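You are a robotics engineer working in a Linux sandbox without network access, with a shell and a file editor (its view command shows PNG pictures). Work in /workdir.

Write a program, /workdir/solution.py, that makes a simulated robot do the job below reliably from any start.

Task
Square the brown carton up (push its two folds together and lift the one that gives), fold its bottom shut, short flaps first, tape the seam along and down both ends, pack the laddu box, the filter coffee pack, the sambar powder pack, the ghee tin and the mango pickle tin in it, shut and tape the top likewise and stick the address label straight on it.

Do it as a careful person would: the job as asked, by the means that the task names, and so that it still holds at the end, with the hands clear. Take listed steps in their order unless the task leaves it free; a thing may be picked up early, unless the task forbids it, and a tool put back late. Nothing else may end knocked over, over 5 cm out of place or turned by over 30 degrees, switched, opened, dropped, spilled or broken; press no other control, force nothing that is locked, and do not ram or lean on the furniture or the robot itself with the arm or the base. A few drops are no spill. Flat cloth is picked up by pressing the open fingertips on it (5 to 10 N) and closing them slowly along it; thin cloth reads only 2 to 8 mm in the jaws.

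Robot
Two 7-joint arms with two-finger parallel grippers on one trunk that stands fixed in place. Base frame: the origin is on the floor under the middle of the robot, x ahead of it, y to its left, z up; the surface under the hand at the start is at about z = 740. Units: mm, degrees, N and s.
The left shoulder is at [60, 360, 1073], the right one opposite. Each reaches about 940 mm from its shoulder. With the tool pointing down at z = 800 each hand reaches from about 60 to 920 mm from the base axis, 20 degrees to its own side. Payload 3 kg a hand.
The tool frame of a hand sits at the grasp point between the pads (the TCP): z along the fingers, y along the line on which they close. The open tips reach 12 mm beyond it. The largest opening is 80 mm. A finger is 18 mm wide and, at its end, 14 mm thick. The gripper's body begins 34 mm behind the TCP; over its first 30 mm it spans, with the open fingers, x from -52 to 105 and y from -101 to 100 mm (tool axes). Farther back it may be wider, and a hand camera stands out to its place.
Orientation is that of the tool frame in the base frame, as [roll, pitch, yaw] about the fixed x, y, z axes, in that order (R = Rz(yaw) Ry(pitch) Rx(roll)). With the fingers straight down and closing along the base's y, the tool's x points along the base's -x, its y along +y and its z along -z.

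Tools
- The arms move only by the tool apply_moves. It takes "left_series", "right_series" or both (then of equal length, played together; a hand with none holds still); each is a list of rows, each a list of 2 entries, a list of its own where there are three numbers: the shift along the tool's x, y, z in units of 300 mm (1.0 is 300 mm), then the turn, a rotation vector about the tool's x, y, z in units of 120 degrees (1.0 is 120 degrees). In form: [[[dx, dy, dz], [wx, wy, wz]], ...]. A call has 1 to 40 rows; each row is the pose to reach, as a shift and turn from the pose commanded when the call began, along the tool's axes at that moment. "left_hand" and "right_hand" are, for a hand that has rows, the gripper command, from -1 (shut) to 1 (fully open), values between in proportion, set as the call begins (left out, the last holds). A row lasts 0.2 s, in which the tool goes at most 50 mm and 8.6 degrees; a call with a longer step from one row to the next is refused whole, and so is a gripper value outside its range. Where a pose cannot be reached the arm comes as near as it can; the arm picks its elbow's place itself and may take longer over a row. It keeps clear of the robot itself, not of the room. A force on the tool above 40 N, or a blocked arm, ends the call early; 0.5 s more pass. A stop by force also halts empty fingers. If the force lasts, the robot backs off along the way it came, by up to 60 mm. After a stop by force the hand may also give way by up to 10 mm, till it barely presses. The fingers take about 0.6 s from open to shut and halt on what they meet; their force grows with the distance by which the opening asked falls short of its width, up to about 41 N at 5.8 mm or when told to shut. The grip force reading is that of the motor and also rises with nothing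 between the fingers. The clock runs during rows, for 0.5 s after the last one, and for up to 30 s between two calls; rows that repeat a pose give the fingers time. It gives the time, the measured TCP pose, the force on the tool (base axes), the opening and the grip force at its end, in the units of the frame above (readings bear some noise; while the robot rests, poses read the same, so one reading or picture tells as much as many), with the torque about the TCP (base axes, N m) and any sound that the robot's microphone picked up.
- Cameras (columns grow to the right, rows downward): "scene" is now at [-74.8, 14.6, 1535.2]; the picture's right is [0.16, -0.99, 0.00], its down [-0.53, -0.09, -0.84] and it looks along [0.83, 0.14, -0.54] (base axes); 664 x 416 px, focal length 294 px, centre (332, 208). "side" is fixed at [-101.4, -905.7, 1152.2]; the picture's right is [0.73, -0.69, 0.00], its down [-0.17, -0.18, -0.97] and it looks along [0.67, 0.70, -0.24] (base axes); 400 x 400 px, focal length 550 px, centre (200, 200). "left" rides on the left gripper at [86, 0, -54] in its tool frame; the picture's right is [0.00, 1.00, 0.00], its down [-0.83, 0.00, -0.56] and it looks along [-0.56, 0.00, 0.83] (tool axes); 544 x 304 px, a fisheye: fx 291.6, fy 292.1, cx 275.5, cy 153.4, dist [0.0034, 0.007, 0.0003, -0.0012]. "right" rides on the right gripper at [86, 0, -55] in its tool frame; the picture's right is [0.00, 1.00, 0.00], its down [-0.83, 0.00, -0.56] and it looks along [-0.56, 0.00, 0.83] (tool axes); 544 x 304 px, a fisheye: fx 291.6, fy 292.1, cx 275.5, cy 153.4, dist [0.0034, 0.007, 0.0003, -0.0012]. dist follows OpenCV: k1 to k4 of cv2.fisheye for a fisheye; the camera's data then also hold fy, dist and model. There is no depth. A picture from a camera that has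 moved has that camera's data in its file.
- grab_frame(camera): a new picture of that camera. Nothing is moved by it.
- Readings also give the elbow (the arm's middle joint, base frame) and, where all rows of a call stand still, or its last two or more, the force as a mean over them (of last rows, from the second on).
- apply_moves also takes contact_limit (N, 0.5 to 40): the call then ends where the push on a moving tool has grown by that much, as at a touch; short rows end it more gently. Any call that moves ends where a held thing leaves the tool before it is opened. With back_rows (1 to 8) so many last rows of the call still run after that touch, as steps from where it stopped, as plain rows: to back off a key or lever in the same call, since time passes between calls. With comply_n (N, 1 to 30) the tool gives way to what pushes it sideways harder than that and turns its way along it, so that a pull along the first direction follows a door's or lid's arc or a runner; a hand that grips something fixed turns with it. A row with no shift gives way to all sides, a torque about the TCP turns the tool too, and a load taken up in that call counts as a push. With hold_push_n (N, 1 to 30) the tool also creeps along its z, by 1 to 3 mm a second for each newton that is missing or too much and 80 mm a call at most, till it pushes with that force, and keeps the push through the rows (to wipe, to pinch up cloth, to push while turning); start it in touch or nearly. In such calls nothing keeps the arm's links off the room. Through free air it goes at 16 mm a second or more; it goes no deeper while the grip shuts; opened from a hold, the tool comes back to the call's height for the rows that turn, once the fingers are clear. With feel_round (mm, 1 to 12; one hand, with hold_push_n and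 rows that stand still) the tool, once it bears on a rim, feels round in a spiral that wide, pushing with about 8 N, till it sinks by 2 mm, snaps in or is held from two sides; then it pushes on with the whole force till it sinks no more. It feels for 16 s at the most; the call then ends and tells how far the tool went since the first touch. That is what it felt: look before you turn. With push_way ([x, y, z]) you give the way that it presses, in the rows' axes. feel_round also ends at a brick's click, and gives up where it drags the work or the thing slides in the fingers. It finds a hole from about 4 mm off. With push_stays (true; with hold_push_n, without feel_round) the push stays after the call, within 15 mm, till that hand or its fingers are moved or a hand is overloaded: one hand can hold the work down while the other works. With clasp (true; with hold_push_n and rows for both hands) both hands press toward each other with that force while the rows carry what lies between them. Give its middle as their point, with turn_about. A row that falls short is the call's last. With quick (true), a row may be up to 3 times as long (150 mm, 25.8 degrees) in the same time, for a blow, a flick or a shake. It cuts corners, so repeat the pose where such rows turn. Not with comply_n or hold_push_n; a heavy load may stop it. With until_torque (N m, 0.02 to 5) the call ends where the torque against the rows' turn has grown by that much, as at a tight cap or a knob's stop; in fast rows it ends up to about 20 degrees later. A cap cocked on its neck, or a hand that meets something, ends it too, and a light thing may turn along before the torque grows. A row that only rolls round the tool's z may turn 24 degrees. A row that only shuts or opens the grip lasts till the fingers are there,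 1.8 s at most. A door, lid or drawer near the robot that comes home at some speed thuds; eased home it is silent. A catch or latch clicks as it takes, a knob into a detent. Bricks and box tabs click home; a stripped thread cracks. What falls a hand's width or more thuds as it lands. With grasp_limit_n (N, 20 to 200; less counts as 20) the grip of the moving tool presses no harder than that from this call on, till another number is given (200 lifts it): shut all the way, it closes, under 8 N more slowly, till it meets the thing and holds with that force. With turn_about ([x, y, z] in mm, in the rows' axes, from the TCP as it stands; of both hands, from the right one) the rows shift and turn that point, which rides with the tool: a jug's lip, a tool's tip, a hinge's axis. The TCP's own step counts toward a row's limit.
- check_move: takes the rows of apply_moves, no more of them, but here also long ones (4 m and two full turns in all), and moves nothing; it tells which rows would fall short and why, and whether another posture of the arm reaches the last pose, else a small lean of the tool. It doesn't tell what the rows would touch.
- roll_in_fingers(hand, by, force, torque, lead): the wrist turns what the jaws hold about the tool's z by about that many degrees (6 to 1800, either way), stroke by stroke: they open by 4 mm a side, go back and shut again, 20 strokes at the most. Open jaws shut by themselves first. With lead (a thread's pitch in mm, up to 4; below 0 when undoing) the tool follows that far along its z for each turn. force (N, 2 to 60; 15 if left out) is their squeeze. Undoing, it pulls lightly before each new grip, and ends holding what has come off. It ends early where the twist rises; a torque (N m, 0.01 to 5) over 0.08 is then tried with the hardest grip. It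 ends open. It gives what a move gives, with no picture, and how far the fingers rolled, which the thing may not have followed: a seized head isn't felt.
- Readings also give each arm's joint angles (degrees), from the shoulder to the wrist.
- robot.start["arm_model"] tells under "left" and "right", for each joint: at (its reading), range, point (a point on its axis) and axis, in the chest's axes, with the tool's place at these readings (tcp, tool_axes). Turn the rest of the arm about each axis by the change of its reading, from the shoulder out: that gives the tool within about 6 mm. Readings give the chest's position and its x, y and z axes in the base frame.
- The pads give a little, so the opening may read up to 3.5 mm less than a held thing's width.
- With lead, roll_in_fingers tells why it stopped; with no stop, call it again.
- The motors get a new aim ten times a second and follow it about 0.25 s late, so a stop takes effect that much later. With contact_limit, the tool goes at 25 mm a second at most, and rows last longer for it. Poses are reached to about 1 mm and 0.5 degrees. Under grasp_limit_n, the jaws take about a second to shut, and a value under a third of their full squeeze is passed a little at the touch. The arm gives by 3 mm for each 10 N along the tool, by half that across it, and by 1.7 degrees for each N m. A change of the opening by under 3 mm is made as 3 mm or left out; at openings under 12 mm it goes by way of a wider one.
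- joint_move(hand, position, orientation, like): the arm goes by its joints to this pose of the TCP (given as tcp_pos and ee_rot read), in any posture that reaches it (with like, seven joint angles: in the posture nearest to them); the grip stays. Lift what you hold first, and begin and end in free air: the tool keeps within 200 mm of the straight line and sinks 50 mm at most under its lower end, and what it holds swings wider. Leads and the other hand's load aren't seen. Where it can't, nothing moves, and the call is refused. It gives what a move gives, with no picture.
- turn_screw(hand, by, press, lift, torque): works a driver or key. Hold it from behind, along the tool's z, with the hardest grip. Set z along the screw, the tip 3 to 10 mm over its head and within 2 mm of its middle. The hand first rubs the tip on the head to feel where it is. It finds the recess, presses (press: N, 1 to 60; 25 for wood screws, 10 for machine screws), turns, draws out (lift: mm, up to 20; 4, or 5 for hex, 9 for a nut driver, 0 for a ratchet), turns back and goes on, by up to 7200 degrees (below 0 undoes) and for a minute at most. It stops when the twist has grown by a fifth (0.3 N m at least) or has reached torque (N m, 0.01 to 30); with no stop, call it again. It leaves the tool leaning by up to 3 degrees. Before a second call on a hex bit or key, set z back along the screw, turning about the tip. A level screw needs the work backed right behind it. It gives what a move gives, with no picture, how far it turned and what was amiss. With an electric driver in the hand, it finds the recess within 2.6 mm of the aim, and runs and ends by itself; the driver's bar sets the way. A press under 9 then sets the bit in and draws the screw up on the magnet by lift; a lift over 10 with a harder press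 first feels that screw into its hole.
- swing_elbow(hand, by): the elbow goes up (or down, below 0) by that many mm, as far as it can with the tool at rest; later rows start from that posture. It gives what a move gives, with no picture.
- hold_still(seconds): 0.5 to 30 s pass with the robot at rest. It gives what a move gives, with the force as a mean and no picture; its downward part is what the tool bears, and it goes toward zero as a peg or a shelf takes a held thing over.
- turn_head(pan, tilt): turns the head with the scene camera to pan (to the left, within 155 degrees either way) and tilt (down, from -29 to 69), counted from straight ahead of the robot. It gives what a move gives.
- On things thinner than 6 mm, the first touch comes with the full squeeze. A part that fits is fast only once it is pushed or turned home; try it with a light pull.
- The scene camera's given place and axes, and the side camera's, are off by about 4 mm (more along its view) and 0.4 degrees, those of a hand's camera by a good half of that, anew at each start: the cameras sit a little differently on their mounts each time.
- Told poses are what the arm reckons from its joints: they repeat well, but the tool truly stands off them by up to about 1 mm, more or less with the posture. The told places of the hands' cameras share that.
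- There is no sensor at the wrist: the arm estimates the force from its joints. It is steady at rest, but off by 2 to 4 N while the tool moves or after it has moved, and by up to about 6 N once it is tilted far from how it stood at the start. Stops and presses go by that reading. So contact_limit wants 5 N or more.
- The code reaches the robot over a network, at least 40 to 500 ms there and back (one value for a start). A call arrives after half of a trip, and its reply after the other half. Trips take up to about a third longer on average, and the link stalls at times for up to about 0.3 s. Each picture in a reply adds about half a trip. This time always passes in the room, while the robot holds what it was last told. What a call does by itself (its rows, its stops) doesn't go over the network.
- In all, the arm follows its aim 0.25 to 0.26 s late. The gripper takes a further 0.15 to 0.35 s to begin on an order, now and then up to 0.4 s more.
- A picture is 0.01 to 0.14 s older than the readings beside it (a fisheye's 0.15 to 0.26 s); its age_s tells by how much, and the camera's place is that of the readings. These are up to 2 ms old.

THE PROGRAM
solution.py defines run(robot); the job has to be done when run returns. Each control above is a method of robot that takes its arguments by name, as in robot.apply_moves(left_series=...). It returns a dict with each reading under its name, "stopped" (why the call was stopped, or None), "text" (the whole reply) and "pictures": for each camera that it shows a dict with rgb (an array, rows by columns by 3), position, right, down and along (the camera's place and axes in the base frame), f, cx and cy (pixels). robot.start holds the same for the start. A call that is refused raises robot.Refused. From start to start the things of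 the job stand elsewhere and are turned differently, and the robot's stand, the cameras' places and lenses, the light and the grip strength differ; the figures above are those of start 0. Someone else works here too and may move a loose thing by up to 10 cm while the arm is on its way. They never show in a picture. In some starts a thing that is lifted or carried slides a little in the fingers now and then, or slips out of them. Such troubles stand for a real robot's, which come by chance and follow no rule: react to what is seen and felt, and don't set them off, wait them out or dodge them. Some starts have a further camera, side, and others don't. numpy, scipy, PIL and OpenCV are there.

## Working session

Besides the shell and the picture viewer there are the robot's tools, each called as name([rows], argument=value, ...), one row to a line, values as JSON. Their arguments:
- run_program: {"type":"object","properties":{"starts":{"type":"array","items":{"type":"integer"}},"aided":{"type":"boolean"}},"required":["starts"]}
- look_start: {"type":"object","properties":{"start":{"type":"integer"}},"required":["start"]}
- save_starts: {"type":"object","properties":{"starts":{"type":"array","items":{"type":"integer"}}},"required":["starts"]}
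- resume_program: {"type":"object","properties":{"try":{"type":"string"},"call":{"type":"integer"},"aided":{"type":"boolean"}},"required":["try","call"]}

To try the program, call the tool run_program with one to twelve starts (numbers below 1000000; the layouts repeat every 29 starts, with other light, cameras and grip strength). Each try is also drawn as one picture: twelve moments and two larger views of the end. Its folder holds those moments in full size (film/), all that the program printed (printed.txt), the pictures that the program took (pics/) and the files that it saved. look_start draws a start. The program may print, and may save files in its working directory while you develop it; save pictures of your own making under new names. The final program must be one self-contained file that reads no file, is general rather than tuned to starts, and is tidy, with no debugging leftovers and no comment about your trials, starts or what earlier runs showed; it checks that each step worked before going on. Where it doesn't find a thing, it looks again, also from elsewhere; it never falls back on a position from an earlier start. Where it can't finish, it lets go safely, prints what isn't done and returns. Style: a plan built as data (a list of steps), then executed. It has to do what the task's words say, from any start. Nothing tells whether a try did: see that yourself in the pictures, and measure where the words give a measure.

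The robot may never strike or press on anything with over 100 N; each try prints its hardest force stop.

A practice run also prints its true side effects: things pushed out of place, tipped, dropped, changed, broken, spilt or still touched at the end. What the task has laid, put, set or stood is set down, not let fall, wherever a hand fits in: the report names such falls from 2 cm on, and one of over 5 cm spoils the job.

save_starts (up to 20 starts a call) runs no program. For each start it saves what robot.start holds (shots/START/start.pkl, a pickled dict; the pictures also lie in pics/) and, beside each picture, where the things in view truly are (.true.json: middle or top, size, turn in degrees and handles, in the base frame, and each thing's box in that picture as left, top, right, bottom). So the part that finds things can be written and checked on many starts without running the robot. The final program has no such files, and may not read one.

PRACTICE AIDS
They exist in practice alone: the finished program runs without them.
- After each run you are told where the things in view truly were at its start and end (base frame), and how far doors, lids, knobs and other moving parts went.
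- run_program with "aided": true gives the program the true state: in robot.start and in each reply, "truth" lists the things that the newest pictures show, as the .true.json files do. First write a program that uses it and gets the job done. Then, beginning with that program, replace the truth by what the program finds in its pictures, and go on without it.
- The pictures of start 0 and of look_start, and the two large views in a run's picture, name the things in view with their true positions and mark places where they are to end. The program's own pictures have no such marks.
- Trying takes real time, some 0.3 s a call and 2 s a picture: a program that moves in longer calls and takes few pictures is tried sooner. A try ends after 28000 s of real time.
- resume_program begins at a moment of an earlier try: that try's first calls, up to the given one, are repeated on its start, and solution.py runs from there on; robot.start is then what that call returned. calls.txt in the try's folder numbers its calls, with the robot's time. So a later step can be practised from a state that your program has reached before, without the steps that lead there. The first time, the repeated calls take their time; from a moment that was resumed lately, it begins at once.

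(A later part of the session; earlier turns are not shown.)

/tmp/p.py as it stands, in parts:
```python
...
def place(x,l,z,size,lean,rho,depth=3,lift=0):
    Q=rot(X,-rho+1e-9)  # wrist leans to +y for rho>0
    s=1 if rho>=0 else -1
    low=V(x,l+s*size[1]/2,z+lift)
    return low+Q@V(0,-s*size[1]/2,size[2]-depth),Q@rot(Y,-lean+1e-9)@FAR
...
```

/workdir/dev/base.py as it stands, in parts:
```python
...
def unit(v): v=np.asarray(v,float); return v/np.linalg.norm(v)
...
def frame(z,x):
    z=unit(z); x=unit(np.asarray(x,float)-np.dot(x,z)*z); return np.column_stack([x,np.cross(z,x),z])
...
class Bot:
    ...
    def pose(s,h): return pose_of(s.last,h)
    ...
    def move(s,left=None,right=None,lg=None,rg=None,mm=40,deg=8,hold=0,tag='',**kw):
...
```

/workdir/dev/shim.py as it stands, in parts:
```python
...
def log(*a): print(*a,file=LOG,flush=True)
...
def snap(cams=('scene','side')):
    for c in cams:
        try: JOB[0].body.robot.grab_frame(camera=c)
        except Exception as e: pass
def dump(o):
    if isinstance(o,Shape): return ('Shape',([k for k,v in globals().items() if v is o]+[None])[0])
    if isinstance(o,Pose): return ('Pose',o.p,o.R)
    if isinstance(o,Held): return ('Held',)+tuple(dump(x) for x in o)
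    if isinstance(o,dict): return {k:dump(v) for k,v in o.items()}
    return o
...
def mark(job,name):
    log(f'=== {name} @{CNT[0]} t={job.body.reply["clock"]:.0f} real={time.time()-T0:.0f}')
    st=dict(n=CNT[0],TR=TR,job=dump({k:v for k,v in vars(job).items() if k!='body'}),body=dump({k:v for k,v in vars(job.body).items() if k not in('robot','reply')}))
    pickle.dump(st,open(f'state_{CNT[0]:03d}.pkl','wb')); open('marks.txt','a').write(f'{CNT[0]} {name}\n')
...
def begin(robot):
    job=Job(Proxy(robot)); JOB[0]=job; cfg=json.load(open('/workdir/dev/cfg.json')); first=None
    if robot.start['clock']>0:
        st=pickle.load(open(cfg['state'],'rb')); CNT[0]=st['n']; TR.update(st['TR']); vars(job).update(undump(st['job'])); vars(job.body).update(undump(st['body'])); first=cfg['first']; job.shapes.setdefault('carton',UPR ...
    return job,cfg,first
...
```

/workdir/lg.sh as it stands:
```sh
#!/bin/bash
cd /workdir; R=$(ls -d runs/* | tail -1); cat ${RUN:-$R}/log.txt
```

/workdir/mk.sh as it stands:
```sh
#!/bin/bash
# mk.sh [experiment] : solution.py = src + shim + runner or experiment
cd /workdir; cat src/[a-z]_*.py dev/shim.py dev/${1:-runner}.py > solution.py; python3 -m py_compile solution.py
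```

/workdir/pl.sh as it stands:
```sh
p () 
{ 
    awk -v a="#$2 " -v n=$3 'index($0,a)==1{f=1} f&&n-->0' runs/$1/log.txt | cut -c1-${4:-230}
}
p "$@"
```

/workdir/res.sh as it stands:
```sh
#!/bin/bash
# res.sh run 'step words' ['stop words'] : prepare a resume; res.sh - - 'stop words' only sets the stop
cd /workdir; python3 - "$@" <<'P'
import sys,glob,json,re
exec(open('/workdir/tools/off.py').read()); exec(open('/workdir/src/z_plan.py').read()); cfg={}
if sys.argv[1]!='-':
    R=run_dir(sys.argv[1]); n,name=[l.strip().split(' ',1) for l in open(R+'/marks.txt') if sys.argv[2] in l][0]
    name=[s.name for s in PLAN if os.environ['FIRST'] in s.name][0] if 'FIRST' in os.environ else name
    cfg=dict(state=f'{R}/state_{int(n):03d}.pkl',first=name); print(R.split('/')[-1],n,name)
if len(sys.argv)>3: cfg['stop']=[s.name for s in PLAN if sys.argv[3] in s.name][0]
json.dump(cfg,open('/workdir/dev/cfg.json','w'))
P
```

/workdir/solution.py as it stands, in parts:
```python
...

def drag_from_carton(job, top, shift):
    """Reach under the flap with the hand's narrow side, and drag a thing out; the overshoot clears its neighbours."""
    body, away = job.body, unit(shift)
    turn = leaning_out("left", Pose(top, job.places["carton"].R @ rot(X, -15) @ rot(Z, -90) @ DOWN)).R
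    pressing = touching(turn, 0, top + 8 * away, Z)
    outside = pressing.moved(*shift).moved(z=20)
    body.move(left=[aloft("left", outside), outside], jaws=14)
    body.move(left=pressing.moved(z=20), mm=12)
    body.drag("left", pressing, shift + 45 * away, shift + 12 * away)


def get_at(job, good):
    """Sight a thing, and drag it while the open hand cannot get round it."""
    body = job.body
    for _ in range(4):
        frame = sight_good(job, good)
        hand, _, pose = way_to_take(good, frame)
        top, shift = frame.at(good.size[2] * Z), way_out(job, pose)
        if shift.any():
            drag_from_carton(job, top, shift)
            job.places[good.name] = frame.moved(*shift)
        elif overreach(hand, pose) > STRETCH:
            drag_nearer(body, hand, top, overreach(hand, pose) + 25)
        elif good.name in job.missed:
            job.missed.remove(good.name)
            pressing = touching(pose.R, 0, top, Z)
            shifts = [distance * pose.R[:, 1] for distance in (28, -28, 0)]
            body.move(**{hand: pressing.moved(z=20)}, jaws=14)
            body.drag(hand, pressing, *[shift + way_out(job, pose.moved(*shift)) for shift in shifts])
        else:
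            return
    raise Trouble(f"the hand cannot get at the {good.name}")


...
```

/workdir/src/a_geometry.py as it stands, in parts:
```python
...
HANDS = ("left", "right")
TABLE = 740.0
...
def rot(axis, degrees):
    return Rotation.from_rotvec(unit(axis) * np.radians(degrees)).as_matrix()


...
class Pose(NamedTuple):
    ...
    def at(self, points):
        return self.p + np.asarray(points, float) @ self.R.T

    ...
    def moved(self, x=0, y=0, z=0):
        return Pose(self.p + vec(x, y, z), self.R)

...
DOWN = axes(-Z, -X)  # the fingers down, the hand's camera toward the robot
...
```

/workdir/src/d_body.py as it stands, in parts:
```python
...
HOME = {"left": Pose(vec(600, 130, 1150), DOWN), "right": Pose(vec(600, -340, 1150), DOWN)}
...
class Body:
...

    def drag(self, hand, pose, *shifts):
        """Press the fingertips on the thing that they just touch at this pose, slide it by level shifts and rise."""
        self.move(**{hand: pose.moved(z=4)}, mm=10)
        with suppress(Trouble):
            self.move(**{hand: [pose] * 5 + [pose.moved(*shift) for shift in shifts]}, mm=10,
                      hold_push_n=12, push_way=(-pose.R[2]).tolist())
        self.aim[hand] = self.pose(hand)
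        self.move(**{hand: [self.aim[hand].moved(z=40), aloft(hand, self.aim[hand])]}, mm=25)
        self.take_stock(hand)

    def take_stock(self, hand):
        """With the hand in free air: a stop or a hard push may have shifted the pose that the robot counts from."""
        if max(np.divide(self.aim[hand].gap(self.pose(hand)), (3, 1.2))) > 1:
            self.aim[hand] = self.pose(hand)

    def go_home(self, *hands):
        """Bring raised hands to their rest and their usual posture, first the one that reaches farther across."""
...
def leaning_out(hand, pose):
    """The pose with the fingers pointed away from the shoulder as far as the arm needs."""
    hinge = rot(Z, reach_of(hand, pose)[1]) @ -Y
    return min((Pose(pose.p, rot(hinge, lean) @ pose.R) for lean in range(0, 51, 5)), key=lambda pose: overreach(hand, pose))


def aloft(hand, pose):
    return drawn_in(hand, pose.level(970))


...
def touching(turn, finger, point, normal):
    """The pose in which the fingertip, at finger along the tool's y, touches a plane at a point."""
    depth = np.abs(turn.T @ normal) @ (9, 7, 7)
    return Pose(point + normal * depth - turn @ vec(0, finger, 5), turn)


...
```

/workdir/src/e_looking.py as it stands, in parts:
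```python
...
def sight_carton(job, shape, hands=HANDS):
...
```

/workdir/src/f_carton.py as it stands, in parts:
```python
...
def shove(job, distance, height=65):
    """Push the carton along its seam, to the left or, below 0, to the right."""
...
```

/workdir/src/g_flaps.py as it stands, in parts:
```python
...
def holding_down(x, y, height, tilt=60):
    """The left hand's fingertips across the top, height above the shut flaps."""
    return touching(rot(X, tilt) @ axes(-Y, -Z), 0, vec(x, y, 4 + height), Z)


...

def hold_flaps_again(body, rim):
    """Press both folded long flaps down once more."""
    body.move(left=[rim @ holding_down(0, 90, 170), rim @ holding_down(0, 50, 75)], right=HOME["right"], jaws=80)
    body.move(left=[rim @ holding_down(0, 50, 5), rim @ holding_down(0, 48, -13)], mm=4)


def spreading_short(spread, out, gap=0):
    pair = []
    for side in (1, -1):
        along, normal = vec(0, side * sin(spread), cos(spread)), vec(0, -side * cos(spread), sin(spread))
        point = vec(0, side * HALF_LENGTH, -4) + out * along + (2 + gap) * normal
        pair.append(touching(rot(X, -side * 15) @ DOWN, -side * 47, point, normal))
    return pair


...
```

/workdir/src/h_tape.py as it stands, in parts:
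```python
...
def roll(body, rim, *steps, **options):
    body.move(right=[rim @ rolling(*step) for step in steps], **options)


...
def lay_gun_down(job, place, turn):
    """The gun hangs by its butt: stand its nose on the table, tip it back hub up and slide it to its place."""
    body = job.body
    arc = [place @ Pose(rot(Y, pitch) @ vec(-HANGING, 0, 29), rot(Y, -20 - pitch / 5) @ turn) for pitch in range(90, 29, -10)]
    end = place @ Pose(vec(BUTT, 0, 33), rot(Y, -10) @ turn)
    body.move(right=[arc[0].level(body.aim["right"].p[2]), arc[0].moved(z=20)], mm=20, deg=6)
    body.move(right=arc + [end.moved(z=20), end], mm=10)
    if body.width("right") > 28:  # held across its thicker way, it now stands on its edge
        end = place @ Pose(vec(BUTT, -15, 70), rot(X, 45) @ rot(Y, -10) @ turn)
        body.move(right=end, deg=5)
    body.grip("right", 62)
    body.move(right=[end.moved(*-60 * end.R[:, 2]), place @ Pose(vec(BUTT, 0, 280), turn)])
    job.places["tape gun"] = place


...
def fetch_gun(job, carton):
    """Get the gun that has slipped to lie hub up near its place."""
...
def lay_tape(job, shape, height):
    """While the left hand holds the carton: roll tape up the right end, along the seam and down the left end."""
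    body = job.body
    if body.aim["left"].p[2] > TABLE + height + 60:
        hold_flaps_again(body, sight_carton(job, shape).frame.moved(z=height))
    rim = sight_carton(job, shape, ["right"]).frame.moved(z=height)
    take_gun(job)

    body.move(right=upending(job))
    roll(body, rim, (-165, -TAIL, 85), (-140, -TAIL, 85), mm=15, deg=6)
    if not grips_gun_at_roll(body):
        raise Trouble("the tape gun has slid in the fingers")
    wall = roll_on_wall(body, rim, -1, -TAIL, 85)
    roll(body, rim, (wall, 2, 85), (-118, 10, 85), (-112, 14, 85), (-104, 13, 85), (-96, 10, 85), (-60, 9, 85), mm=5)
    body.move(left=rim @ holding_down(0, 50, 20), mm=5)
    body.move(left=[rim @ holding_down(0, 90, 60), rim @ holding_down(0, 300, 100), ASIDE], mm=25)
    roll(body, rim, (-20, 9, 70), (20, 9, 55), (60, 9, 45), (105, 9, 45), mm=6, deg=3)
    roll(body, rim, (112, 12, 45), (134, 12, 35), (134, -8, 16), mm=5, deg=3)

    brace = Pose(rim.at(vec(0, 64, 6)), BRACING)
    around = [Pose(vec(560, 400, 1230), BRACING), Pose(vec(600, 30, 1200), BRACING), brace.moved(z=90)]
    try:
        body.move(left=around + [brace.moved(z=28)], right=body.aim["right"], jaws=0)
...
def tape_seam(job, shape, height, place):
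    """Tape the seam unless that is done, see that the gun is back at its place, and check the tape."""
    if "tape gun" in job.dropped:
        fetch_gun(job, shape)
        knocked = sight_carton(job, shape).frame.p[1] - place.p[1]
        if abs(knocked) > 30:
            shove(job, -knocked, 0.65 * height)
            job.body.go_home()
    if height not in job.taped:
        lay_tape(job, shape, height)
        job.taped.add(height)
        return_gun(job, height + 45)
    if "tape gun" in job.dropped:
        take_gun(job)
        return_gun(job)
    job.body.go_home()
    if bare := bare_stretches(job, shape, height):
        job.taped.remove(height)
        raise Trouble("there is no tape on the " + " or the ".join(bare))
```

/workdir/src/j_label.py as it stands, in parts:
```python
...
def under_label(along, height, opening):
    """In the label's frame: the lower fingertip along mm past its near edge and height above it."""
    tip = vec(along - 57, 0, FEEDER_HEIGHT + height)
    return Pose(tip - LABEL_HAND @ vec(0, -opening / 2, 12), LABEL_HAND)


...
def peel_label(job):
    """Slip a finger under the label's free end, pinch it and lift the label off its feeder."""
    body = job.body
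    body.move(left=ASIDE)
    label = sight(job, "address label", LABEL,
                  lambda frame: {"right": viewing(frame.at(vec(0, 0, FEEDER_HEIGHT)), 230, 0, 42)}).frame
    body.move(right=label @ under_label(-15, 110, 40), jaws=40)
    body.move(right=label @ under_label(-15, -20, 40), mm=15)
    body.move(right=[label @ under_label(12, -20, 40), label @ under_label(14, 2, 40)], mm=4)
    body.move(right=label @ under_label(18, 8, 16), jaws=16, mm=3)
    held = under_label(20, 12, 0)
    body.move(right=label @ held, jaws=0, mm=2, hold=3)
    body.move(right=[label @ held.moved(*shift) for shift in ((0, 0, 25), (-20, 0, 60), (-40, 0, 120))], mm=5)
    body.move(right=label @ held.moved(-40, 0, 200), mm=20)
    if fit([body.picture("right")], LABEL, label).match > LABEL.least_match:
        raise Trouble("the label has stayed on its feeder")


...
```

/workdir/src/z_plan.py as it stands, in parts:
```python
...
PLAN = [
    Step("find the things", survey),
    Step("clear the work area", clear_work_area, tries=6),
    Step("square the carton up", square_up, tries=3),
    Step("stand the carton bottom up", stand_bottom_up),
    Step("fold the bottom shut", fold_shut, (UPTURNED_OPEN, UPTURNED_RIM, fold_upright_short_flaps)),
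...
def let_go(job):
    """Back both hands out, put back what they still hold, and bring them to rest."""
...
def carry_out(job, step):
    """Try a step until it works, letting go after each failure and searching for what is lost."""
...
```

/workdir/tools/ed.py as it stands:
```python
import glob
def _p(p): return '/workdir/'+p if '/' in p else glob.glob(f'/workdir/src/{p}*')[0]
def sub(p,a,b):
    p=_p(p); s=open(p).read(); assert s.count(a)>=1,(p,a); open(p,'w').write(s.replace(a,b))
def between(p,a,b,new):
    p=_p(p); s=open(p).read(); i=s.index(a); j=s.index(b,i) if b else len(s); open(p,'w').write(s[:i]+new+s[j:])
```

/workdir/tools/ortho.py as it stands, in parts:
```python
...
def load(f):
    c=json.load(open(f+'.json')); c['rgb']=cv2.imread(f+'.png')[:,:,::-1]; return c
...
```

View /workdir/v/a.png

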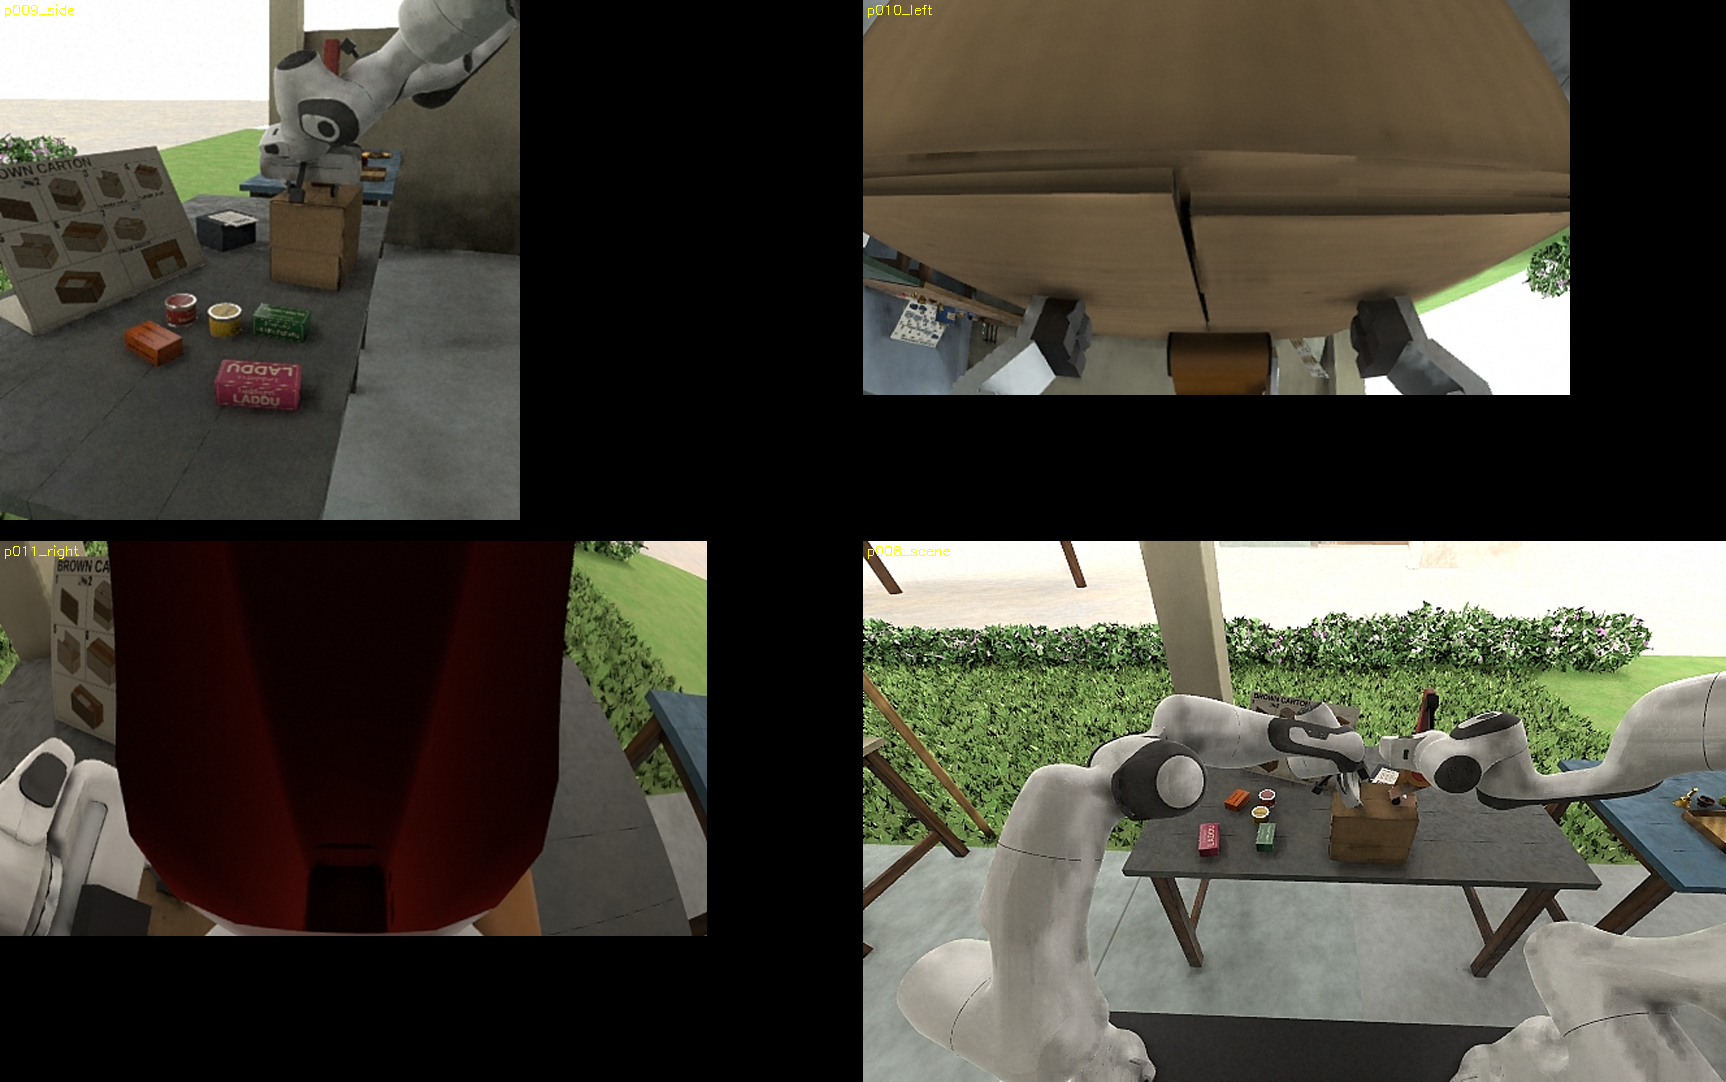

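```bash
cd /workdir; cat > /tmp/e.py <<'E'
exec(open('/workdir/tools/ed.py').read())
sub('h_tape',"""    roll(body, rim, (wall, 2, 85), (-118, 10, 85), (-112, 14, 85), (-104, 13, 85), (-96, 10, 85), (-60, 9, 85), mm=5)
""","""    over_the_edge = [(wall + y, z, 85) for y, z in ((0, 2), (-2, 13), (5, 20), (16, 19), (19, 11))]
    roll(body, rim, *over_the_edge, (-60, 9, 85), mm=5)
""")
sub('h_tape',"""        fetch_gun(job, shape)
        knocked = sight_carton(job, shape).frame.p[1] - place.p[1]
        if abs(knocked) > 30:
            shove(job, -knocked, 0.65 * height)
            job.body.go_home()
    if height not in job.taped:
""","""        fetch_gun(job, shape)
    if height not in job.taped:
        if job.body.aim["left"].p[2] > TABLE + height + 60:
            hold_flaps_again(job, shape, height, place)
""")
sub('h_tape',"""    if body.aim["left"].p[2] > TABLE + height + 60:
        hold_flaps_again(body, sight_carton(job, shape).frame.moved(z=height))
    rim =""","    rim =")
between('g_flaps',"def hold_flaps_again","def spreading_short",'''def hold_flaps_again(job, shape, height, place):
    """Push the carton back if it has been knocked from its place, and press its long flaps down once more."""
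    body = job.body
    knocked = sight_carton(job, shape).frame.p[1] - place.p[1]
    if abs(knocked) > 30:
        shove(job, -knocked, 0.65 * height)
        body.go_home()
        sight_carton(job, shape)
    rim = job.places["carton"].moved(z=height)
    body.move(left=[rim @ holding_down(0, 90, 170), rim @ holding_down(0, 50, 75)], right=HOME["right"], jaws=80)
    body.move(left=[rim @ holding_down(0, 50, 5), rim @ holding_down(0, 48, -13)], mm=4)


''')
sub('h_tape',"""    body.move(right=arc + [end.moved(z=20), end], mm=10)
""","""    body.move(right=arc + [end.moved(z=20)], mm=10)
    body.move(right=end, mm=5, contact_limit=8)
""")
E
python3 /tmp/e.py; ./pl.sh 114_start129 446 30 200; echo; ./pl.sh 114_start178 14 30 200
```

```text
#446 L[639,-8,1032] R[640,-266,1033] | C[755,-141,792]-6 lw=88 
   see UPRIGHT_SHUT [676,-137] -5.3  m0.91 s1.00 err[-2.  -4.1] 0.7 
#449 L[638,-8,1032] R[638,-266,1032] | C[755,-141,792]-6 lw=88 
   see UPRIGHT_SHUT [676,-137] -5.4  m0.91 s1.00 err[-1.5 -4.4] 0.6 
#452 L[600,480,1150] | C[755,-141,792]-6  
#453 R[854,-454,951] | C[755,-141,792]-6  
   see LABEL [913,-452] -13.6  m0.94 s1.00 err[-1.  -1.7] -0.6 
#455 R[852,-438,947] w40.0 | C[755,-141,792]-6  
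#456 R[852,-438,816] | C[755,-141,792]-6  
#457 R[880,-445,839] | C[755,-141,792]-6  add[916,-451,824]-103 
#458 R[875,-443,838] w15.9 | C[755,-141,792]-6  add[918,-451,827]-103 
#459 R[874,-443,840] e[4,-1,4]/1 w0.9 g1 | C[755,-141,792]-6  add[918,-452,830]-104 stopped in row 3 (right hand): the force on the tool passed its limit at 40 N (the reading
!! Trouble in 'stick the label on': the arm stopped: stopped in row 3 (right hand): the force on the tool passed its limit at 40 N (the readings are from after the stop); the commanded pose is now the
#462 L[600,480,1150] w80.0 | C[755,-141,792]-6  
#463 L[600,480,1150] | C[755,-141,792]-6  
#464 R[874,-443,840] w14.8 | C[755,-141,792]-6  add[915,-451,828]-104t2 
#465 R[874,-444,1049] | C[755,-141,792]-6  add[911,-450,815]-104 
#466 Jr [8,-4,-5,111,0,73,2] 
#467 Jl [12,5,12,101,-1,75,24] 
#468 L[638,-7,1033] R[639,-267,1032] | C[755,-141,792]-6 lw=88 
   see UPRIGHT_SHUT [677,-137] -5.4  m0.91 s1.00 err[-1.4 -4.1] 0.6 
#471 L[638,-8,1033] R[638,-266,1033] | C[755,-141,792]-6 lw=88 
   see UPRIGHT_SHUT [677,-138] -5.2  m0.91 s1.00 err[-0.9 -4.8] 0.8 
#474 L[600,479,1150] | C[755,-141,792]-6 lw=88 
#475 R[854,-453,951] | C[755,-141,792]-6  
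   see LABEL [914,-450] -13.7  m0.96 s1.00 err[3.3 0.8] 0.3 
#477 R[854,-435,947] w40.0 | C[755,-141,792]-6  
#478 R[854,-435,817] | C[755,-141,792]-6 lw=88 
#479 R[882,-442,838] | C[755,-141,792]-6  add[912,-450,824]-104t9 
#480 R[876,-441,838] w15.9 | C[755,-141,792]-6  add[913,-450,828]-104t15 

#14 L[699,54,971] w80.0 | C[671,-129,742]2  
#15 L[699,53,894] | C[671,-129,742]2  
   see filter coffee pack [704,63] 17.8  m0.97 s1.00 err[1.8 0.7] -0.2 
#17 L[704,63,799] w72.0 | C[671,-129,742]2  fil[671,108,758]19 
#18 L[703,64,774] | C[671,-129,742]2  fil[657,128,758]21 stopped in row 3 (left hand): the force on the tool passed its limit at 40 N (the readings
!! Trouble in 'clear the work area': the fingers do not get round the filter coffee pack
#21 L[703,64,774] w80.0 | C[671,-129,742]2  fil[656,132,758]23 
#22 L[703,64,1050] | C[671,-129,742]2  
#23 R[600,-340,1150] w80.0 | C[671,-129,742]2  
#24 R[600,-340,1150] | C[671,-129,742]2  
#25 Jl [24,5,0,101,0,75,23] 
#26 Jr [3,-4,-1,111,0,73,2] 
#27 L[630,170,1050] | C[671,-129,742]2  
#28 L[650,230,1080] w80.0 | C[671,-129,742]2  
#30 L[704,63,970] w80.0 | C[671,-129,742]2  
#31 L[704,64,894] | C[671,-129,742]2  
   see filter coffee pack [658,133] 23.4  m0.93 s0.85 err[2.4 0.1] 0.4 MOVED 83
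#33 L[658,132,893] | C[671,-129,742]2  
   see filter coffee pack [658,133] 22.5  m0.97 s1.00 err[1.8 0.3] -0.5 
#35 L[656,133,810] w14.4 | C[671,-129,742]2  
#36 L[656,133,794] | C[671,-129,742]2  
#37 L[657,132,790] F[-1,3,14] | C[671,-129,742]2  lad[702,215,757]-18 
#38 L[656,132,964] e[-1,0,-6]/0 | C[671,-129,742]2  
#39 L[658,133,970] w80.0 | C[671,-129,742]2  
#40 L[658,133,893] | C[671,-129,742]2  
   see filter coffee pack [657,133] 22.4  m0.97 s1.00 err[1.8 1.4] -0.6 
#42 L[657,133,799] w72.0 | C[671,-129,742]2  
#43 L[658,134,773] | C[671,-129,742]2  
#44 L[657,134,774] w49.0 g20 | C[671,-129,742]2  
   gripped [-0.8  0.3  0. ] 0.98 0.54
```

```bash
cd /workdir; python3 - <<'E'
exec(open('/workdir/tools/ed.py').read())
sub('j_label',"held = under_label(20, 12, 0)","held = under_label(23, 12, 0)")
E
./res.sh 114:129 'stick the label'; ./mk.sh
```

```text
114_start129 445 stick the label on
```

resume_program(try="114_start129", call=445, aided=true)

```text
start 129: the program ran to its end; ended at 1043 s after 46 calls; force stops 0; side effects: none; picture: runs/117_start129/film.png
truly, at the start (base frame, mm): brown carton middle [650.0, -264.0, 742.0], turned -65.0 degrees; laddu box middle [649.0, 26.0, 757.0], turned 18.0 degrees; brown carton inside top [610.0, -284.0, 818.0], turned -65.0 degrees; filter coffee pack middle [606.0, -88.0, 758.0], turned -13.0 degrees; sambar powder pack middle [790.0, 79.0, 755.0], turned -3.0 degrees; ghee tin middle [768.0, -72.0, 760.0], turned -116.0 degrees; mango pickle tin middle [887.0, -29.0, 760.0], turned -111.0 degrees; address label middle [914.0, -451.0, 815.0], turned -103.0 degrees; brown carton left bottom flap middle [558.0, -269.0, 748.0], turned to 0.0 degrees (shut 90.0, open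 0.0); brown carton front bottom flap middle [570.0, -303.0, 742.0], turned to 0.0 degrees (shut 90.0, open 0.0); brown carton left wall middle [635.0, -233.0, 748.0], turned to 2.0 degrees (shut 90.0, open 0.0); brown carton back bottom flap middle [634.0, -438.0, 751.0], turned to 0.0 degrees (shut 90.0, open 0.0); brown carton right bottom flap middle [653.0, -468.0, 744.0], turned to -0.0 degrees (shut 90.0, open 0.0); brown carton left top flap middle [711.0, -196.0, 748.0], turned to 0.0 degrees (shut 90.0, open 0.0); brown carton back wall middle [714.0, -400.0, 751.0], turned to 178.0 degrees (shut 90.0, open 0.0); brown carton front top flap middle [730.0, -226.0, 742.0], turned to 0.0 degrees (shut 90.0, open 0.0)
truly, at the end (base frame, mm): brown carton middle [754.0, -141.0, 792.0], turned -96.0 degrees; address label middle [647.0, -141.0, 845.0], turned -5.0 degrees; brown carton right top flap middle [669.0, -210.0, 839.0], turned to 89.7 degrees (shut 90.0, open 0.0); brown carton back top flap middle [639.0, -136.0, 843.0], turned to 90.0 degrees (shut 90.0, open 0.0); brown carton right wall middle [667.0, -248.0, 792.0], turned to 87.6 degrees (shut 90.0, open 0.0); brown carton left top flap middle [686.0, -63.0, 839.0], turned to 89.7 degrees (shut 90.0, open 0.0); brown carton front top flap middle [716.0, -137.0, 843.0], turned to 90.0 degrees (shut 90.0, open 0.0); brown carton left wall middle [688.0, -25.0, 792.0], turned to 87.6 degrees (shut 90.0, open 0.0); brown carton back wall middle [601.0, -132.0, 792.0], turned to 92.4 degrees (shut 90.0, open 0.0)
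truly, parts that move: brown carton left bottom flap turns from 90 (shut) to 0 (open) degrees: 0 at the start, 0 to 130.6 on the way, 89.7 at the end; brown carton front bottom flap turns from 90 (shut) to 0 (open) degrees: 0 at the start, 0 to 90.3 on the way, 90 at the end; brown carton left wall turns from 90 (shut) to 0 (open) degrees: 2 at the start, 2 to 135 on the way, 87.6 at the end; brown carton back bottom flap turns from 90 (shut) to 0 (open) degrees: 0 at the start, 0 to 90.3 on the way, 90 at the end; brown carton right bottom flap turns from 90 (shut) to 0 (open) degrees: -0 at the start, -0.1 to 143.6 on the way, 89.7 at the end; brown carton left top flap turns from 90 (shut) to 0 (open) degrees: 0 at the start, -102.8 to 100.8 on the way, 89.7 at the end; brown carton back wall turns from 90 (shut) to 0 (open) degrees: 178 at the start, 45 to 178 on the way, 92.4 at the end; brown carton front top flap turns from 90 (shut) to 0 (open) degrees: 0 at the start, -101.1 to 90.1 on the way, 90 at the end
```

```bash
cd /workdir; ./lg.sh | cut -c1-200 | sed -n '9,40p'
```

```text
#455 R[857,-436,947] w40.0 | C[755,-141,792]-6  
#456 R[857,-436,816] | C[755,-141,792]-6  
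#457 R[885,-443,838] | C[755,-141,792]-6  add[916,-451,824]-103 
#458 R[880,-442,838] w15.9 | C[755,-141,792]-6  add[918,-452,828]-103 
#459 R[878,-442,838] w0.3 g43 | C[755,-141,792]-6  add[920,-452,831]-103 
#460 R[839,-432,957] | C[755,-141,792]-6  add[860,-438,916]-103t63 
#461 R[840,-432,1037] | C[755,-141,792]-6  add[860,-438,996]-103t62 
#463 R[646,-124,985] | C[755,-141,792]-6 lw=88 add[650,-102,944]-5t63 
#464 R[642,-175,877] | C[755,-141,792]-6  add[647,-133,865]-5t14 
#465 L[650,-78,900] w30.2 | C[754,-141,792]-6 lw=88 add[647,-133,865]-5t15 
#466 L[649,-90,859] e[0,0,4]/0 F[-1,0,6] | C[754,-141,792]-6 lw=88 
#467 R[642,-175,878] w10.4 | C[754,-141,792]-6 lw=88 add[647,-135,864]-5t16 
#468 (lF[-2,0,9]) R[638,-205,876] | C[754,-141,792]-6 lw=88 add[647,-141,845]-5 
#469 (lF[-3,0,9]) R[634,-264,995] | C[754,-141,792]-6 lw=88 
#470 L[654,-32,1034] | C[754,-141,792]-6 lw=88 
#471 Jl [23,5,0,101,0,75,23] 
#472 Jr [-4,-4,6,111,0,73,2] 
#473 L[638,-9,1034] R[638,-266,1034] | C[754,-141,792]-6 lw=88 
   see UPRIGHT_SHUT [680,-141] -5.4  m0.70 s1.00 err[ 3.5 -7.3] 0.6 
   label [-31.2  -9.    0. ] 89.9554747896353 0.96302027
=== press the label down @475 t=1008 real=1229
#476 L[642,-12,1033] R[642,-270,1033] | C[754,-141,792]-6 lw=88 
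   see UPRIGHT_SHUT [678,-138] -5.2  m0.70 s1.00 err[ 0.7 -4.8] 0.8 
   label [-30.   -9.2   0. ] 89.88523449130273 0.9680712
#479 L[600,479,1150] R[648,-144,918] w34.5 | C[754,-141,792]-6 lw=88 
#480 R[651,-98,859] | C[754,-141,792]-6 lw=88 
#481 R[643,-190,858] e[0,0,4]/0 F[-2,-1,8] | C[754,-141,792]-6  
#482 R[643,-190,869] | C[754,-141,792]-6  
#483 R[643,-190,1057] | C[754,-141,792]-6 lw=88 
#484 Jr [-2,-4,4,111,0,73,2] 
#485 Jl [16,5,8,101,-1,74,24] 
#486 L[640,-8,1033] R[640,-267,1033] | C[754,-141,792]-6 lw=88 
```

```bash
cd /workdir; cat > dev/mid.py <<'E'
def run(robot):
    job,cfg,first=begin(robot); names=[s.name for s in PLAN]; body=job.body
    body.aim={h:body.pose(h) for h in HANDS}; CNT[0]=cfg['call']
    exec(cfg.get('patch',''),globals(),locals())
    let_go(job)
    for step in PLAN[names.index(first):]:
        mark(job,step.name)
        if step.name==cfg.get('stop'): snap(); return
        try:
            if not carry_out(job,step): log('FAIL',step.name); snap(); return
        except Exception as e:
            log('FAIL',traceback.format_exc(limit=-4)); snap(); return
    mark(job,'end'); snap()
E
cat > mid.sh <<'E'
#!/bin/bash
# mid.sh run:start 'step' 'stop' call 'patch'
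cd /workdir; ./res.sh "$1" "$2" "$3"; python3 - "$4" "$5" <<'P'
import json,sys
c=json.load(open('/workdir/dev/cfg.json')); c['call']=int(sys.argv[1]); c['patch']=sys.argv[2]; json.dump(c,open('/workdir/dev/cfg.json','w'))
P
./mk.sh mid
E
chmod +x mid.sh; ./pl.sh 111_start118 210 10 170; ./pl.sh 111_start125 208 8 170;  ./pl.sh 111_start123 157 6 170; ./pl.sh 111_start117 291 4 170; ./pl.sh 111_start124 109 4 170; ./mid.sh 111:118 'pack the filter' 'pack the sambar' 218 "job.holding['left']=Held('filter coffee pack',50,body.pose('left'))"
```

```text
#210 L[659,122,798] w71.9 | C[740,-211,792]-16 btf=-51 ltf=-52 lw=88 rtf=-52 
#211 L[658,122,773] F[4,2,4] | C[740,-211,792]-16 btf=-51 ltf=-52 lw=88 rtf=-52 
#212 L[659,121,773] F[4,2,3] w49.1 g20 | C[740,-211,792]-16 btf=-51 ltf=-52 lw=88 rtf=-52 
   gripped [ 1.1 -0.6  0. ] 0.99 0.56
#214 R[633,-254,1084] | C[740,-211,792]-16 btf=-51 ftf=-50 ltf=-52 lw=88 rtf=-52 
   see UPRIGHT_SPREAD [671,-195] -14.8 [57,51,65,49] m0.88 s0.95 err[ 6.4 -3.8] 1.2 
#216 R[600,-420,1150] | C[740,-211,792]-16 btf=-51 ltf=-52 lw=88 rtf=-52 
#217 L[658,122,990] | C[740,-211,792]-16 btf=-51 ftf=-50 ltf=-52 lw=88 rtf=-52 fil[660,121,975]-2 
#218 L[667,-28,991] e[-17,141,145]/9 F[3,0,3] q[16,30,23,95,-38,48,-132] | C[740,-211,792]-16 btf=-51 ftf=-50 ltf=-52 lw=88 rtf=-52 fil[669,14,758]-10 stopped in row 7 (l
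!! Trouble in 'pack the filter coffee pack': the arm stopped: stopped in row 7 (left hand): the held thing left the tool; the commanded pose is now the measured one
#157 L[640,271,990] w79.9 | C[737,-210,792]-15 btf=-50 ftf=-50 ltf=-52 rtf=-52 
#158 L[639,270,892] | C[737,-210,792]-15 btf=-50 ftf=-50 ltf=-52 rtf=-52 
   see laddu box [639,273] 21.4  m0.98 s1.00 err[-1.3  0.1] 0.4 
#160 L[639,273,797] w77.0 | C[737,-210,792]-15 btf=-50 ftf=-50 ltf=-52 rtf=-52 lad[627,217,757]22 
#161 L[639,272,789] e[1,-1,17]/1 q[10,32,-6,125,-48,8,-106] | C[737,-210,792]-15 btf=-50 ftf=-50 ltf=-52 rtf=-52 lad[619,180,757]23 stopped in row 3 (left hand): the forc
!! Trouble in 'pack the laddu box': the hand has landed on the laddu box
#109 R[681,16,1136] F[2,0,-5] | C[584,-175,866]-4  red[679,-4,1107]-99t90 
   handle 0.38003302
#111 R[720,-596,944] e[0,0,118]/129 q[-2,28,-18,109,-92,23,-58] | C[584,-175,866]-4  red[768,-752,783]93t90 stopped in row 20 (right hand): the held thing left the tool; 
!! Trouble in 'tape the bottom': the arm stopped: stopped in row 20 (right hand): the held thing left the tool; the commanded pose is now the measured one
111_start118 206 pack the filter coffee pack
```

resume_program(try="111_start118", call=218, aided=true)

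```text
start 118: the program ran to its end; ended at 617 s after 84 calls; force stops 1, the hardest at 40 N; side effects: none; picture: runs/118_start118/film.png
truly, at the start (base frame, mm): brown carton middle [678.0, -86.0, 742.0], turned -83.0 degrees; laddu box middle [645.0, 296.0, 757.0], turned 11.0 degrees; brown carton inside top [634.0, -91.0, 818.0], turned -83.0 degrees; filter coffee pack middle [660.0, 121.0, 758.0], turned -2.0 degrees; sambar powder pack middle [839.0, 240.0, 755.0], turned -23.0 degrees; ghee tin middle [753.0, 148.0, 760.0], turned -94.0 degrees; mango pickle tin middle [843.0, 135.0, 760.0], turned -89.0 degrees; address label middle [901.0, -281.0, 815.0], turned -118.0 degrees; brown carton back bottom flap middle [608.0, -245.0, 751.0], turned to 0.0 degrees (shut 90.0, open 0.0); brown carton back wall middle [696.0, -234.0, 751.0], turned to 178.0 degrees (shut 90.0, open 0.0); brown carton front bottom flap middle [590.0, -96.0, 742.0], turned to 0.0 degrees (shut 90.0, open 0.0); brown carton left bottom flap middle [590.0, -61.0, 748.0], turned to 0.0 degrees (shut 90.0, open 0.0); brown carton back top flap middle [784.0, -224.0, 751.0], turned to 0.0 degrees (shut 90.0, open 0.0); brown carton left wall middle [674.0, -51.0, 748.0], turned to 2.0 degrees (shut 90.0, open 0.0); brown carton front top flap middle [766.0, -75.0, 742.0], turned to 0.0 degrees (shut 90.0, open 0.0); brown carton left top flap middle [758.0, -41.0, 748.0], turned to 0.0 degrees (shut 90.0, open 0.0)
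truly, at the end (base frame, mm): brown carton middle [740.0, -211.0, 792.0], turned -106.0 degrees; laddu box middle [666.0, -240.0, 765.0], turned -15.0 degrees; brown carton inside top [666.0, -190.0, 748.0], turned -106.0 degrees; filter coffee pack middle [689.0, -158.0, 765.0], turned -14.0 degrees; sambar powder pack middle [839.0, 240.0, 755.0], turned -23.0 degrees; ghee tin middle [754.0, 149.0, 760.0], turned -94.0 degrees; mango pickle tin middle [843.0, 135.0, 760.0], turned -89.0 degrees; address label middle [901.0, -281.0, 815.0], turned -118.0 degrees; brown carton front top flap middle [768.0, -219.0, 867.0], turned to -50.4 degrees (shut 90.0, open 0.0); brown carton left top flap middle [703.0, -56.0, 863.0], turned to -51.9 degrees (shut 90.0, open 0.0); brown carton back top flap middle [562.0, -166.0, 867.0], turned to -50.6 degrees (shut 90.0, open 0.0); brown carton left wall middle [696.0, -85.0, 792.0], turned to 87.5 degrees (shut 90.0, open 0.0); brown carton right top flap middle [627.0, -329.0, 863.0], turned to -52.1 degrees (shut 90.0, open 0.0); brown carton back wall middle [590.0, -174.0, 792.0], turned to 92.5 degrees (shut 90.0, open 0.0); brown carton right wall middle [634.0, -300.0, 792.0], turned to 87.5 degrees (shut 90.0, open 0.0); brown carton left bottom flap middle [687.0, -122.0, 746.0], turned to 89.9 degrees (shut 90.0, open 0.0)
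truly, parts that move: brown carton back bottom flap turns from 90 (shut) to 0 (open) degrees: 0 at the start, -0.6 to 90.3 on the way, 90.2 at the end; brown carton back wall turns from 90 (shut) to 0 (open) degrees: 178 at the start, 45 to 178 on the way, 92.5 at the end; brown carton front bottom flap turns from 90 (shut) to 0 (open) degrees: 0 at the start, 0 to 90.4 on the way, 90.2 at the end; brown carton left bottom flap turns from 90 (shut) to 0 (open) degrees: 0 at the start, 0 to 137.8 on the way, 89.9 at the end; brown carton back top flap turns from 90 (shut) to 0 (open) degrees: 0 at the start, -101.6 to 4.8 on the way, -50.6 at the end; brown carton left wall turns from 90 (shut) to 0 (open) degrees: 2 at the start, 2 to 135 on the way, 87.5 at the end; brown carton front top flap turns from 90 (shut) to 0 (open) degrees: 0 at the start, -101 to 4.6 on the way, -50.4 at the end; brown carton left top flap turns from 90 (shut) to 0 (open) degrees: 0 at the start, -103.8 to 0 on the way, -51.9 at the end
Trouble in 'pack the filter coffee pack': the hand cannot get at the filter coffee pack
```

```bash
cd /workdir; ./lg.sh | cut -c1-170 | sed 's/[a-z]tf=-[0-9]* *//g'
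```

```text
#219 L[666,-28,990] w0.0 g16 | C[740,-211,792]-16 lw=88 
#220 L[666,-28,990] w14.0 | C[740,-211,792]-16 lw=88 
#221 L[667,-28,1050] | C[740,-211,792]-16 lw=88 
#222 R[600,-420,1150] w79.7 | C[740,-211,792]-16 lw=88 
#223 R[600,-420,1150] | C[740,-211,792]-16 lw=88 
#224 Jl [16,5,8,101,0,74,23] 
#225 Jr [5,-4,-2,111,0,72,2] 
=== pack the filter coffee pack @225 t=475 real=564
#226 L[633,-65,1073] F[-1,1,4] R[633,-324,1073] | C[740,-211,792]-16 lw=88 
   see UPRIGHT_SPREAD [670,-194] -15.4 [55,55,59,52] m0.85 s0.97 err[ 4.9 -3.4] 0.6 
#229 R[600,-421,1150] | C[740,-211,792]-16 lw=88 
#230 L[631,169,1050] F[-1,0,4] | C[740,-211,792]-16 lw=88 
#231 L[686,-159,970] F[0,2,4] w80.0 | C[740,-211,792]-16 lw=88 
#233 L[661,120,970] w80.0 | C[740,-211,792]-16 lw=88 
#234 L[661,121,893] F[2,2,3] | C[740,-211,792]-16 lw=88 
   see filter coffee pack [669,13] -10.1  m0.99 s1.00 err[ 0.5 -0.8] -0.1 MOVED 108
#236 L[688,80,893] F[-1,3,3] | C[740,-211,792]-16 lw=88 
   see filter coffee pack [669,15] -10.6  m0.99 s0.94 err[-0.1  1. ] -0.6 
#238 L[691,91,810] F[0,1,6] w14.2 | C[740,-211,792]-16 lw=88 
#239 L[671,23,809] | C[740,-211,792]-16 lw=88 
#240 L[671,23,794] | C[740,-211,792]-16 lw=88 
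#241 L[677,40,790] e[-16,-64,1]/0 F[0,0,5] q[8,49,20,93,0,38,-84] | C[740,-211,792]-16 lw=88 fil[672,22,758]-10 stopped in row 9 (left hand): the 
#242 L[676,39,970] | C[740,-211,792]-16 lw=88 
#243 L[687,82,970] w79.7 | C[740,-211,792]-16 lw=88 
#244 L[687,83,893] | C[740,-211,792]-16 lw=88 
   see filter coffee pack [672,22] -10.0  m0.98 s0.97 err[-0.1  0.3] 0.0 MOVED 62
#246 L[688,80,894] | C[740,-211,792]-16 lw=88 
   see filter coffee pack [672,23] -10.2  m0.99 s0.98 err[-0.1  1. ] -0.2 
#248 L[691,90,810] F[0,1,4] w13.7 | C[740,-211,792]-16 lw=88 
#249 L[674,32,810] F[-1,0,4] | C[740,-211,792]-16 lw=88 
#250 L[674,32,794] F[-1,-1,6] | C[740,-211,792]-16 lw=88 
#251 L[694,101,775] e[0,0,-15]/0 q[2,50,20,94,0,38,-90] | C[740,-211,792]-16 lw=88 fil[686,72,765]-15t90 
#252 L[693,102,970] | C[740,-211,792]-16 lw=88 
#253 L[688,80,970] F[3,3,3] w79.6 | C[740,-211,792]-16 lw=88 
#254 L[688,81,894] | C[740,-211,792]-16 lw=88 
   see filter coffee pack [678,72] -10.3  m0.79 s1.00 err[-7.4 -1.6] 4.7 
#256 L[684,91,810] F[-1,4,6] w13.7 | C[740,-211,792]-16 lw=88 
#257 L[681,82,810] F[-1,3,4] | C[740,-211,792]-16 lw=88 
#258 L[682,81,804] e[1,0,10]/0 F[-5,3,22] | C[740,-211,792]-16 lw=88 
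#259 L[686,103,790] F[-1,3,3] | C[740,-211,792]-16 lw=88 fil[686,67,758]-14t180 
#260 L[686,103,970] | C[740,-211,792]-16 lw=88 
#261 L[681,82,970] w80.0 | C[740,-211,792]-16 lw=88 
#262 L[682,82,893] | C[740,-211,792]-16 lw=88 
   see filter coffee pack [686,68] -14.6  m1.00 s1.00 err[0.1 0.9] -0.6 
#264 L[695,95,810] w13.7 | C[740,-211,792]-16 lw=88 
#265 L[689,77,810] | C[740,-211,792]-16 lw=88 
#266 L[689,77,794] | C[740,-211,792]-16 lw=88 
#267 L[697,108,777] e[0,0,-13]/0 q[1,50,20,94,-1,39,-90] | C[740,-211,792]-16 lw=88 fil[690,79,765]-16t90 
#268 L[698,108,970] | C[740,-211,792]-16 lw=88 
!! Trouble in 'pack the filter coffee pack': the hand cannot get at the filter coffee pack
#269 L[698,108,971] w27.7 | C[740,-211,792]-16 lw=88 
#270 L[698,108,1050] | C[740,-211,792]-16 lw=88 
#271 R[600,-420,1150] w79.7 | C[740,-211,792]-16 lw=88 
#272 R[600,-420,1150] | C[740,-211,792]-16 lw=88 
#273 Jl [12,5,11,101,-1,74,24] 
#274 Jr [4,-4,-2,112,0,72,2] 
#275 L[630,170,1051] F[-2,0,4] | C[740,-211,792]-16 lw=88 
#276 L[692,88,970] F[0,2,4] w80.0 | C[740,-211,792]-16 lw=88 
#277 L[692,87,894] F[2,3,4] | C[740,-211,792]-16 lw=88 
   see filter coffee pack [683,78] -9.8  m0.80 s1.00 err[-6.5 -1.5] 6.2 
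#279 L[689,97,810] w14.2 | C[740,-211,792]-16 lw=88 
#280 L[686,88,810] | C[740,-211,792]-16 lw=88 
#281 L[687,88,803] e[1,0,9]/0 F[-6,3,23] | C[740,-211,792]-16 lw=88 
#282 L[692,109,791] F[0,2,6] | C[740,-211,792]-16 lw=88 fil[696,102,758]-14 
#283 L[692,109,970] | C[740,-211,792]-16 lw=88 
#284 L[686,88,970] F[0,2,4] w80.0 | C[740,-211,792]-16 lw=88 
#285 L[686,89,894] F[2,2,4] | C[740,-211,792]-16 lw=88 
   see filter coffee pack [696,102] -15.2  m0.99 s1.00 err[-0.   0.3] -1.2 
#287 L[696,102,798] w72.0 | C[740,-211,792]-16 lw=88 
#288 L[696,102,773] F[0,1,4] | C[740,-211,792]-16 lw=88 
#289 L[696,102,773] F[0,1,4] w49.1 g21 | C[740,-211,792]-16 lw=88 
   gripped [ 0.4 -0.5  0. ] 0.98 0.56
#291 R[632,-255,1084] | C[740,-211,792]-16 lw=88 
   see UPRIGHT_SPREAD [672,-195] -15.0 [58,49,67,48] m0.87 s0.94 err[ 7.7 -3.5] 1.0 
#293 R[600,-419,1150] | C[740,-211,792]-16 lw=88 
#294 L[696,102,970] w49.1 | C[740,-211,792]-16 lw=88 fil[696,101,955]-15 
#295 L[685,-170,847] F[0,3,3] w49.1 | C[740,-211,792]-16 lw=88 fil[686,-167,832]-15t16 
#296 L[685,-170,796] w49.1 | C[740,-211,792]-16 lw=88 fil[686,-166,781]-15t16 
#297 L[685,-170,796] w60.1 | C[740,-211,792]-16 lw=88 fil[689,-158,765]-14 
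#298 L[685,-170,970] | C[740,-211,792]-16 lw=88 
#299 L[685,-170,970] w80.0 | C[740,-211,792]-16 lw=88 
=== pack the sambar powder pack @300 t=616 real=679
```

```bash
cd /workdir; cat > /tmp/e.py <<'E'
exec(open('/workdir/tools/ed.py').read())
between('d_body',"    def drag(self","    def take_stock",'''    def drag(self, hand, pose, *shifts):
        """Lower the fingertips on a thing at about this pose, press, slide it by level shifts and rise."""
        self.move(**{hand: pose.moved(z=-4)}, mm=5, contact_limit=6)
        pose = self.aim[hand]
        with suppress(Trouble):
            self.move(**{hand: [pose] * 3 + [pose.moved(*shift) for shift in shifts]}, mm=8,
                      hold_push_n=10, push_way=(-pose.R[2]).tolist())
        self.aim[hand] = self.pose(hand)
        self.move(**{hand: [self.aim[hand].moved(z=40), aloft(hand, self.aim[hand])]}, mm=25)
        self.take_stock(hand)

''')
between('i_goods',"def drag_from_carton","def get_at",'''def drag_from_carton(job, good, shift):
    """Reach under the flap with the hand's narrow side, and drag a thing out by its far edge, so that it cannot tip."""
    body, away = job.body, unit(shift)
    edge = job.places[good.name].at(good.size[2] * Z) - (good.size[1] / 2 - 2) * away
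    turn = leaning_out("left", Pose(edge, job.places["carton"].R @ rot(X, -20) @ rot(Z, -90) @ DOWN)).R
    pressing = touching(turn, 0, edge, Z)
    outside = pressing.moved(*shift).moved(z=20)
    body.move(left=[aloft("left", outside), outside], jaws=14)
    body.move(left=pressing.moved(z=20), mm=12)
    body.drag("left", pressing, shift + 25 * away)
    job.places[good.name] = job.places[good.name].moved(*shift + 20 * away)


''')
sub('i_goods',"""            drag_from_carton(job, top, shift)
            job.places[good.name] = frame.moved(*shift)
""","""            drag_from_carton(job, good, shift)
""")
E
python3 /tmp/e.py; ./mid.sh 111:118 'pack the filter' 'pack the sambar' 218 "job.holding['left']=Held('filter coffee pack',50,body.pose('left'))"
```

```text
111_start118 206 pack the filter coffee pack
```

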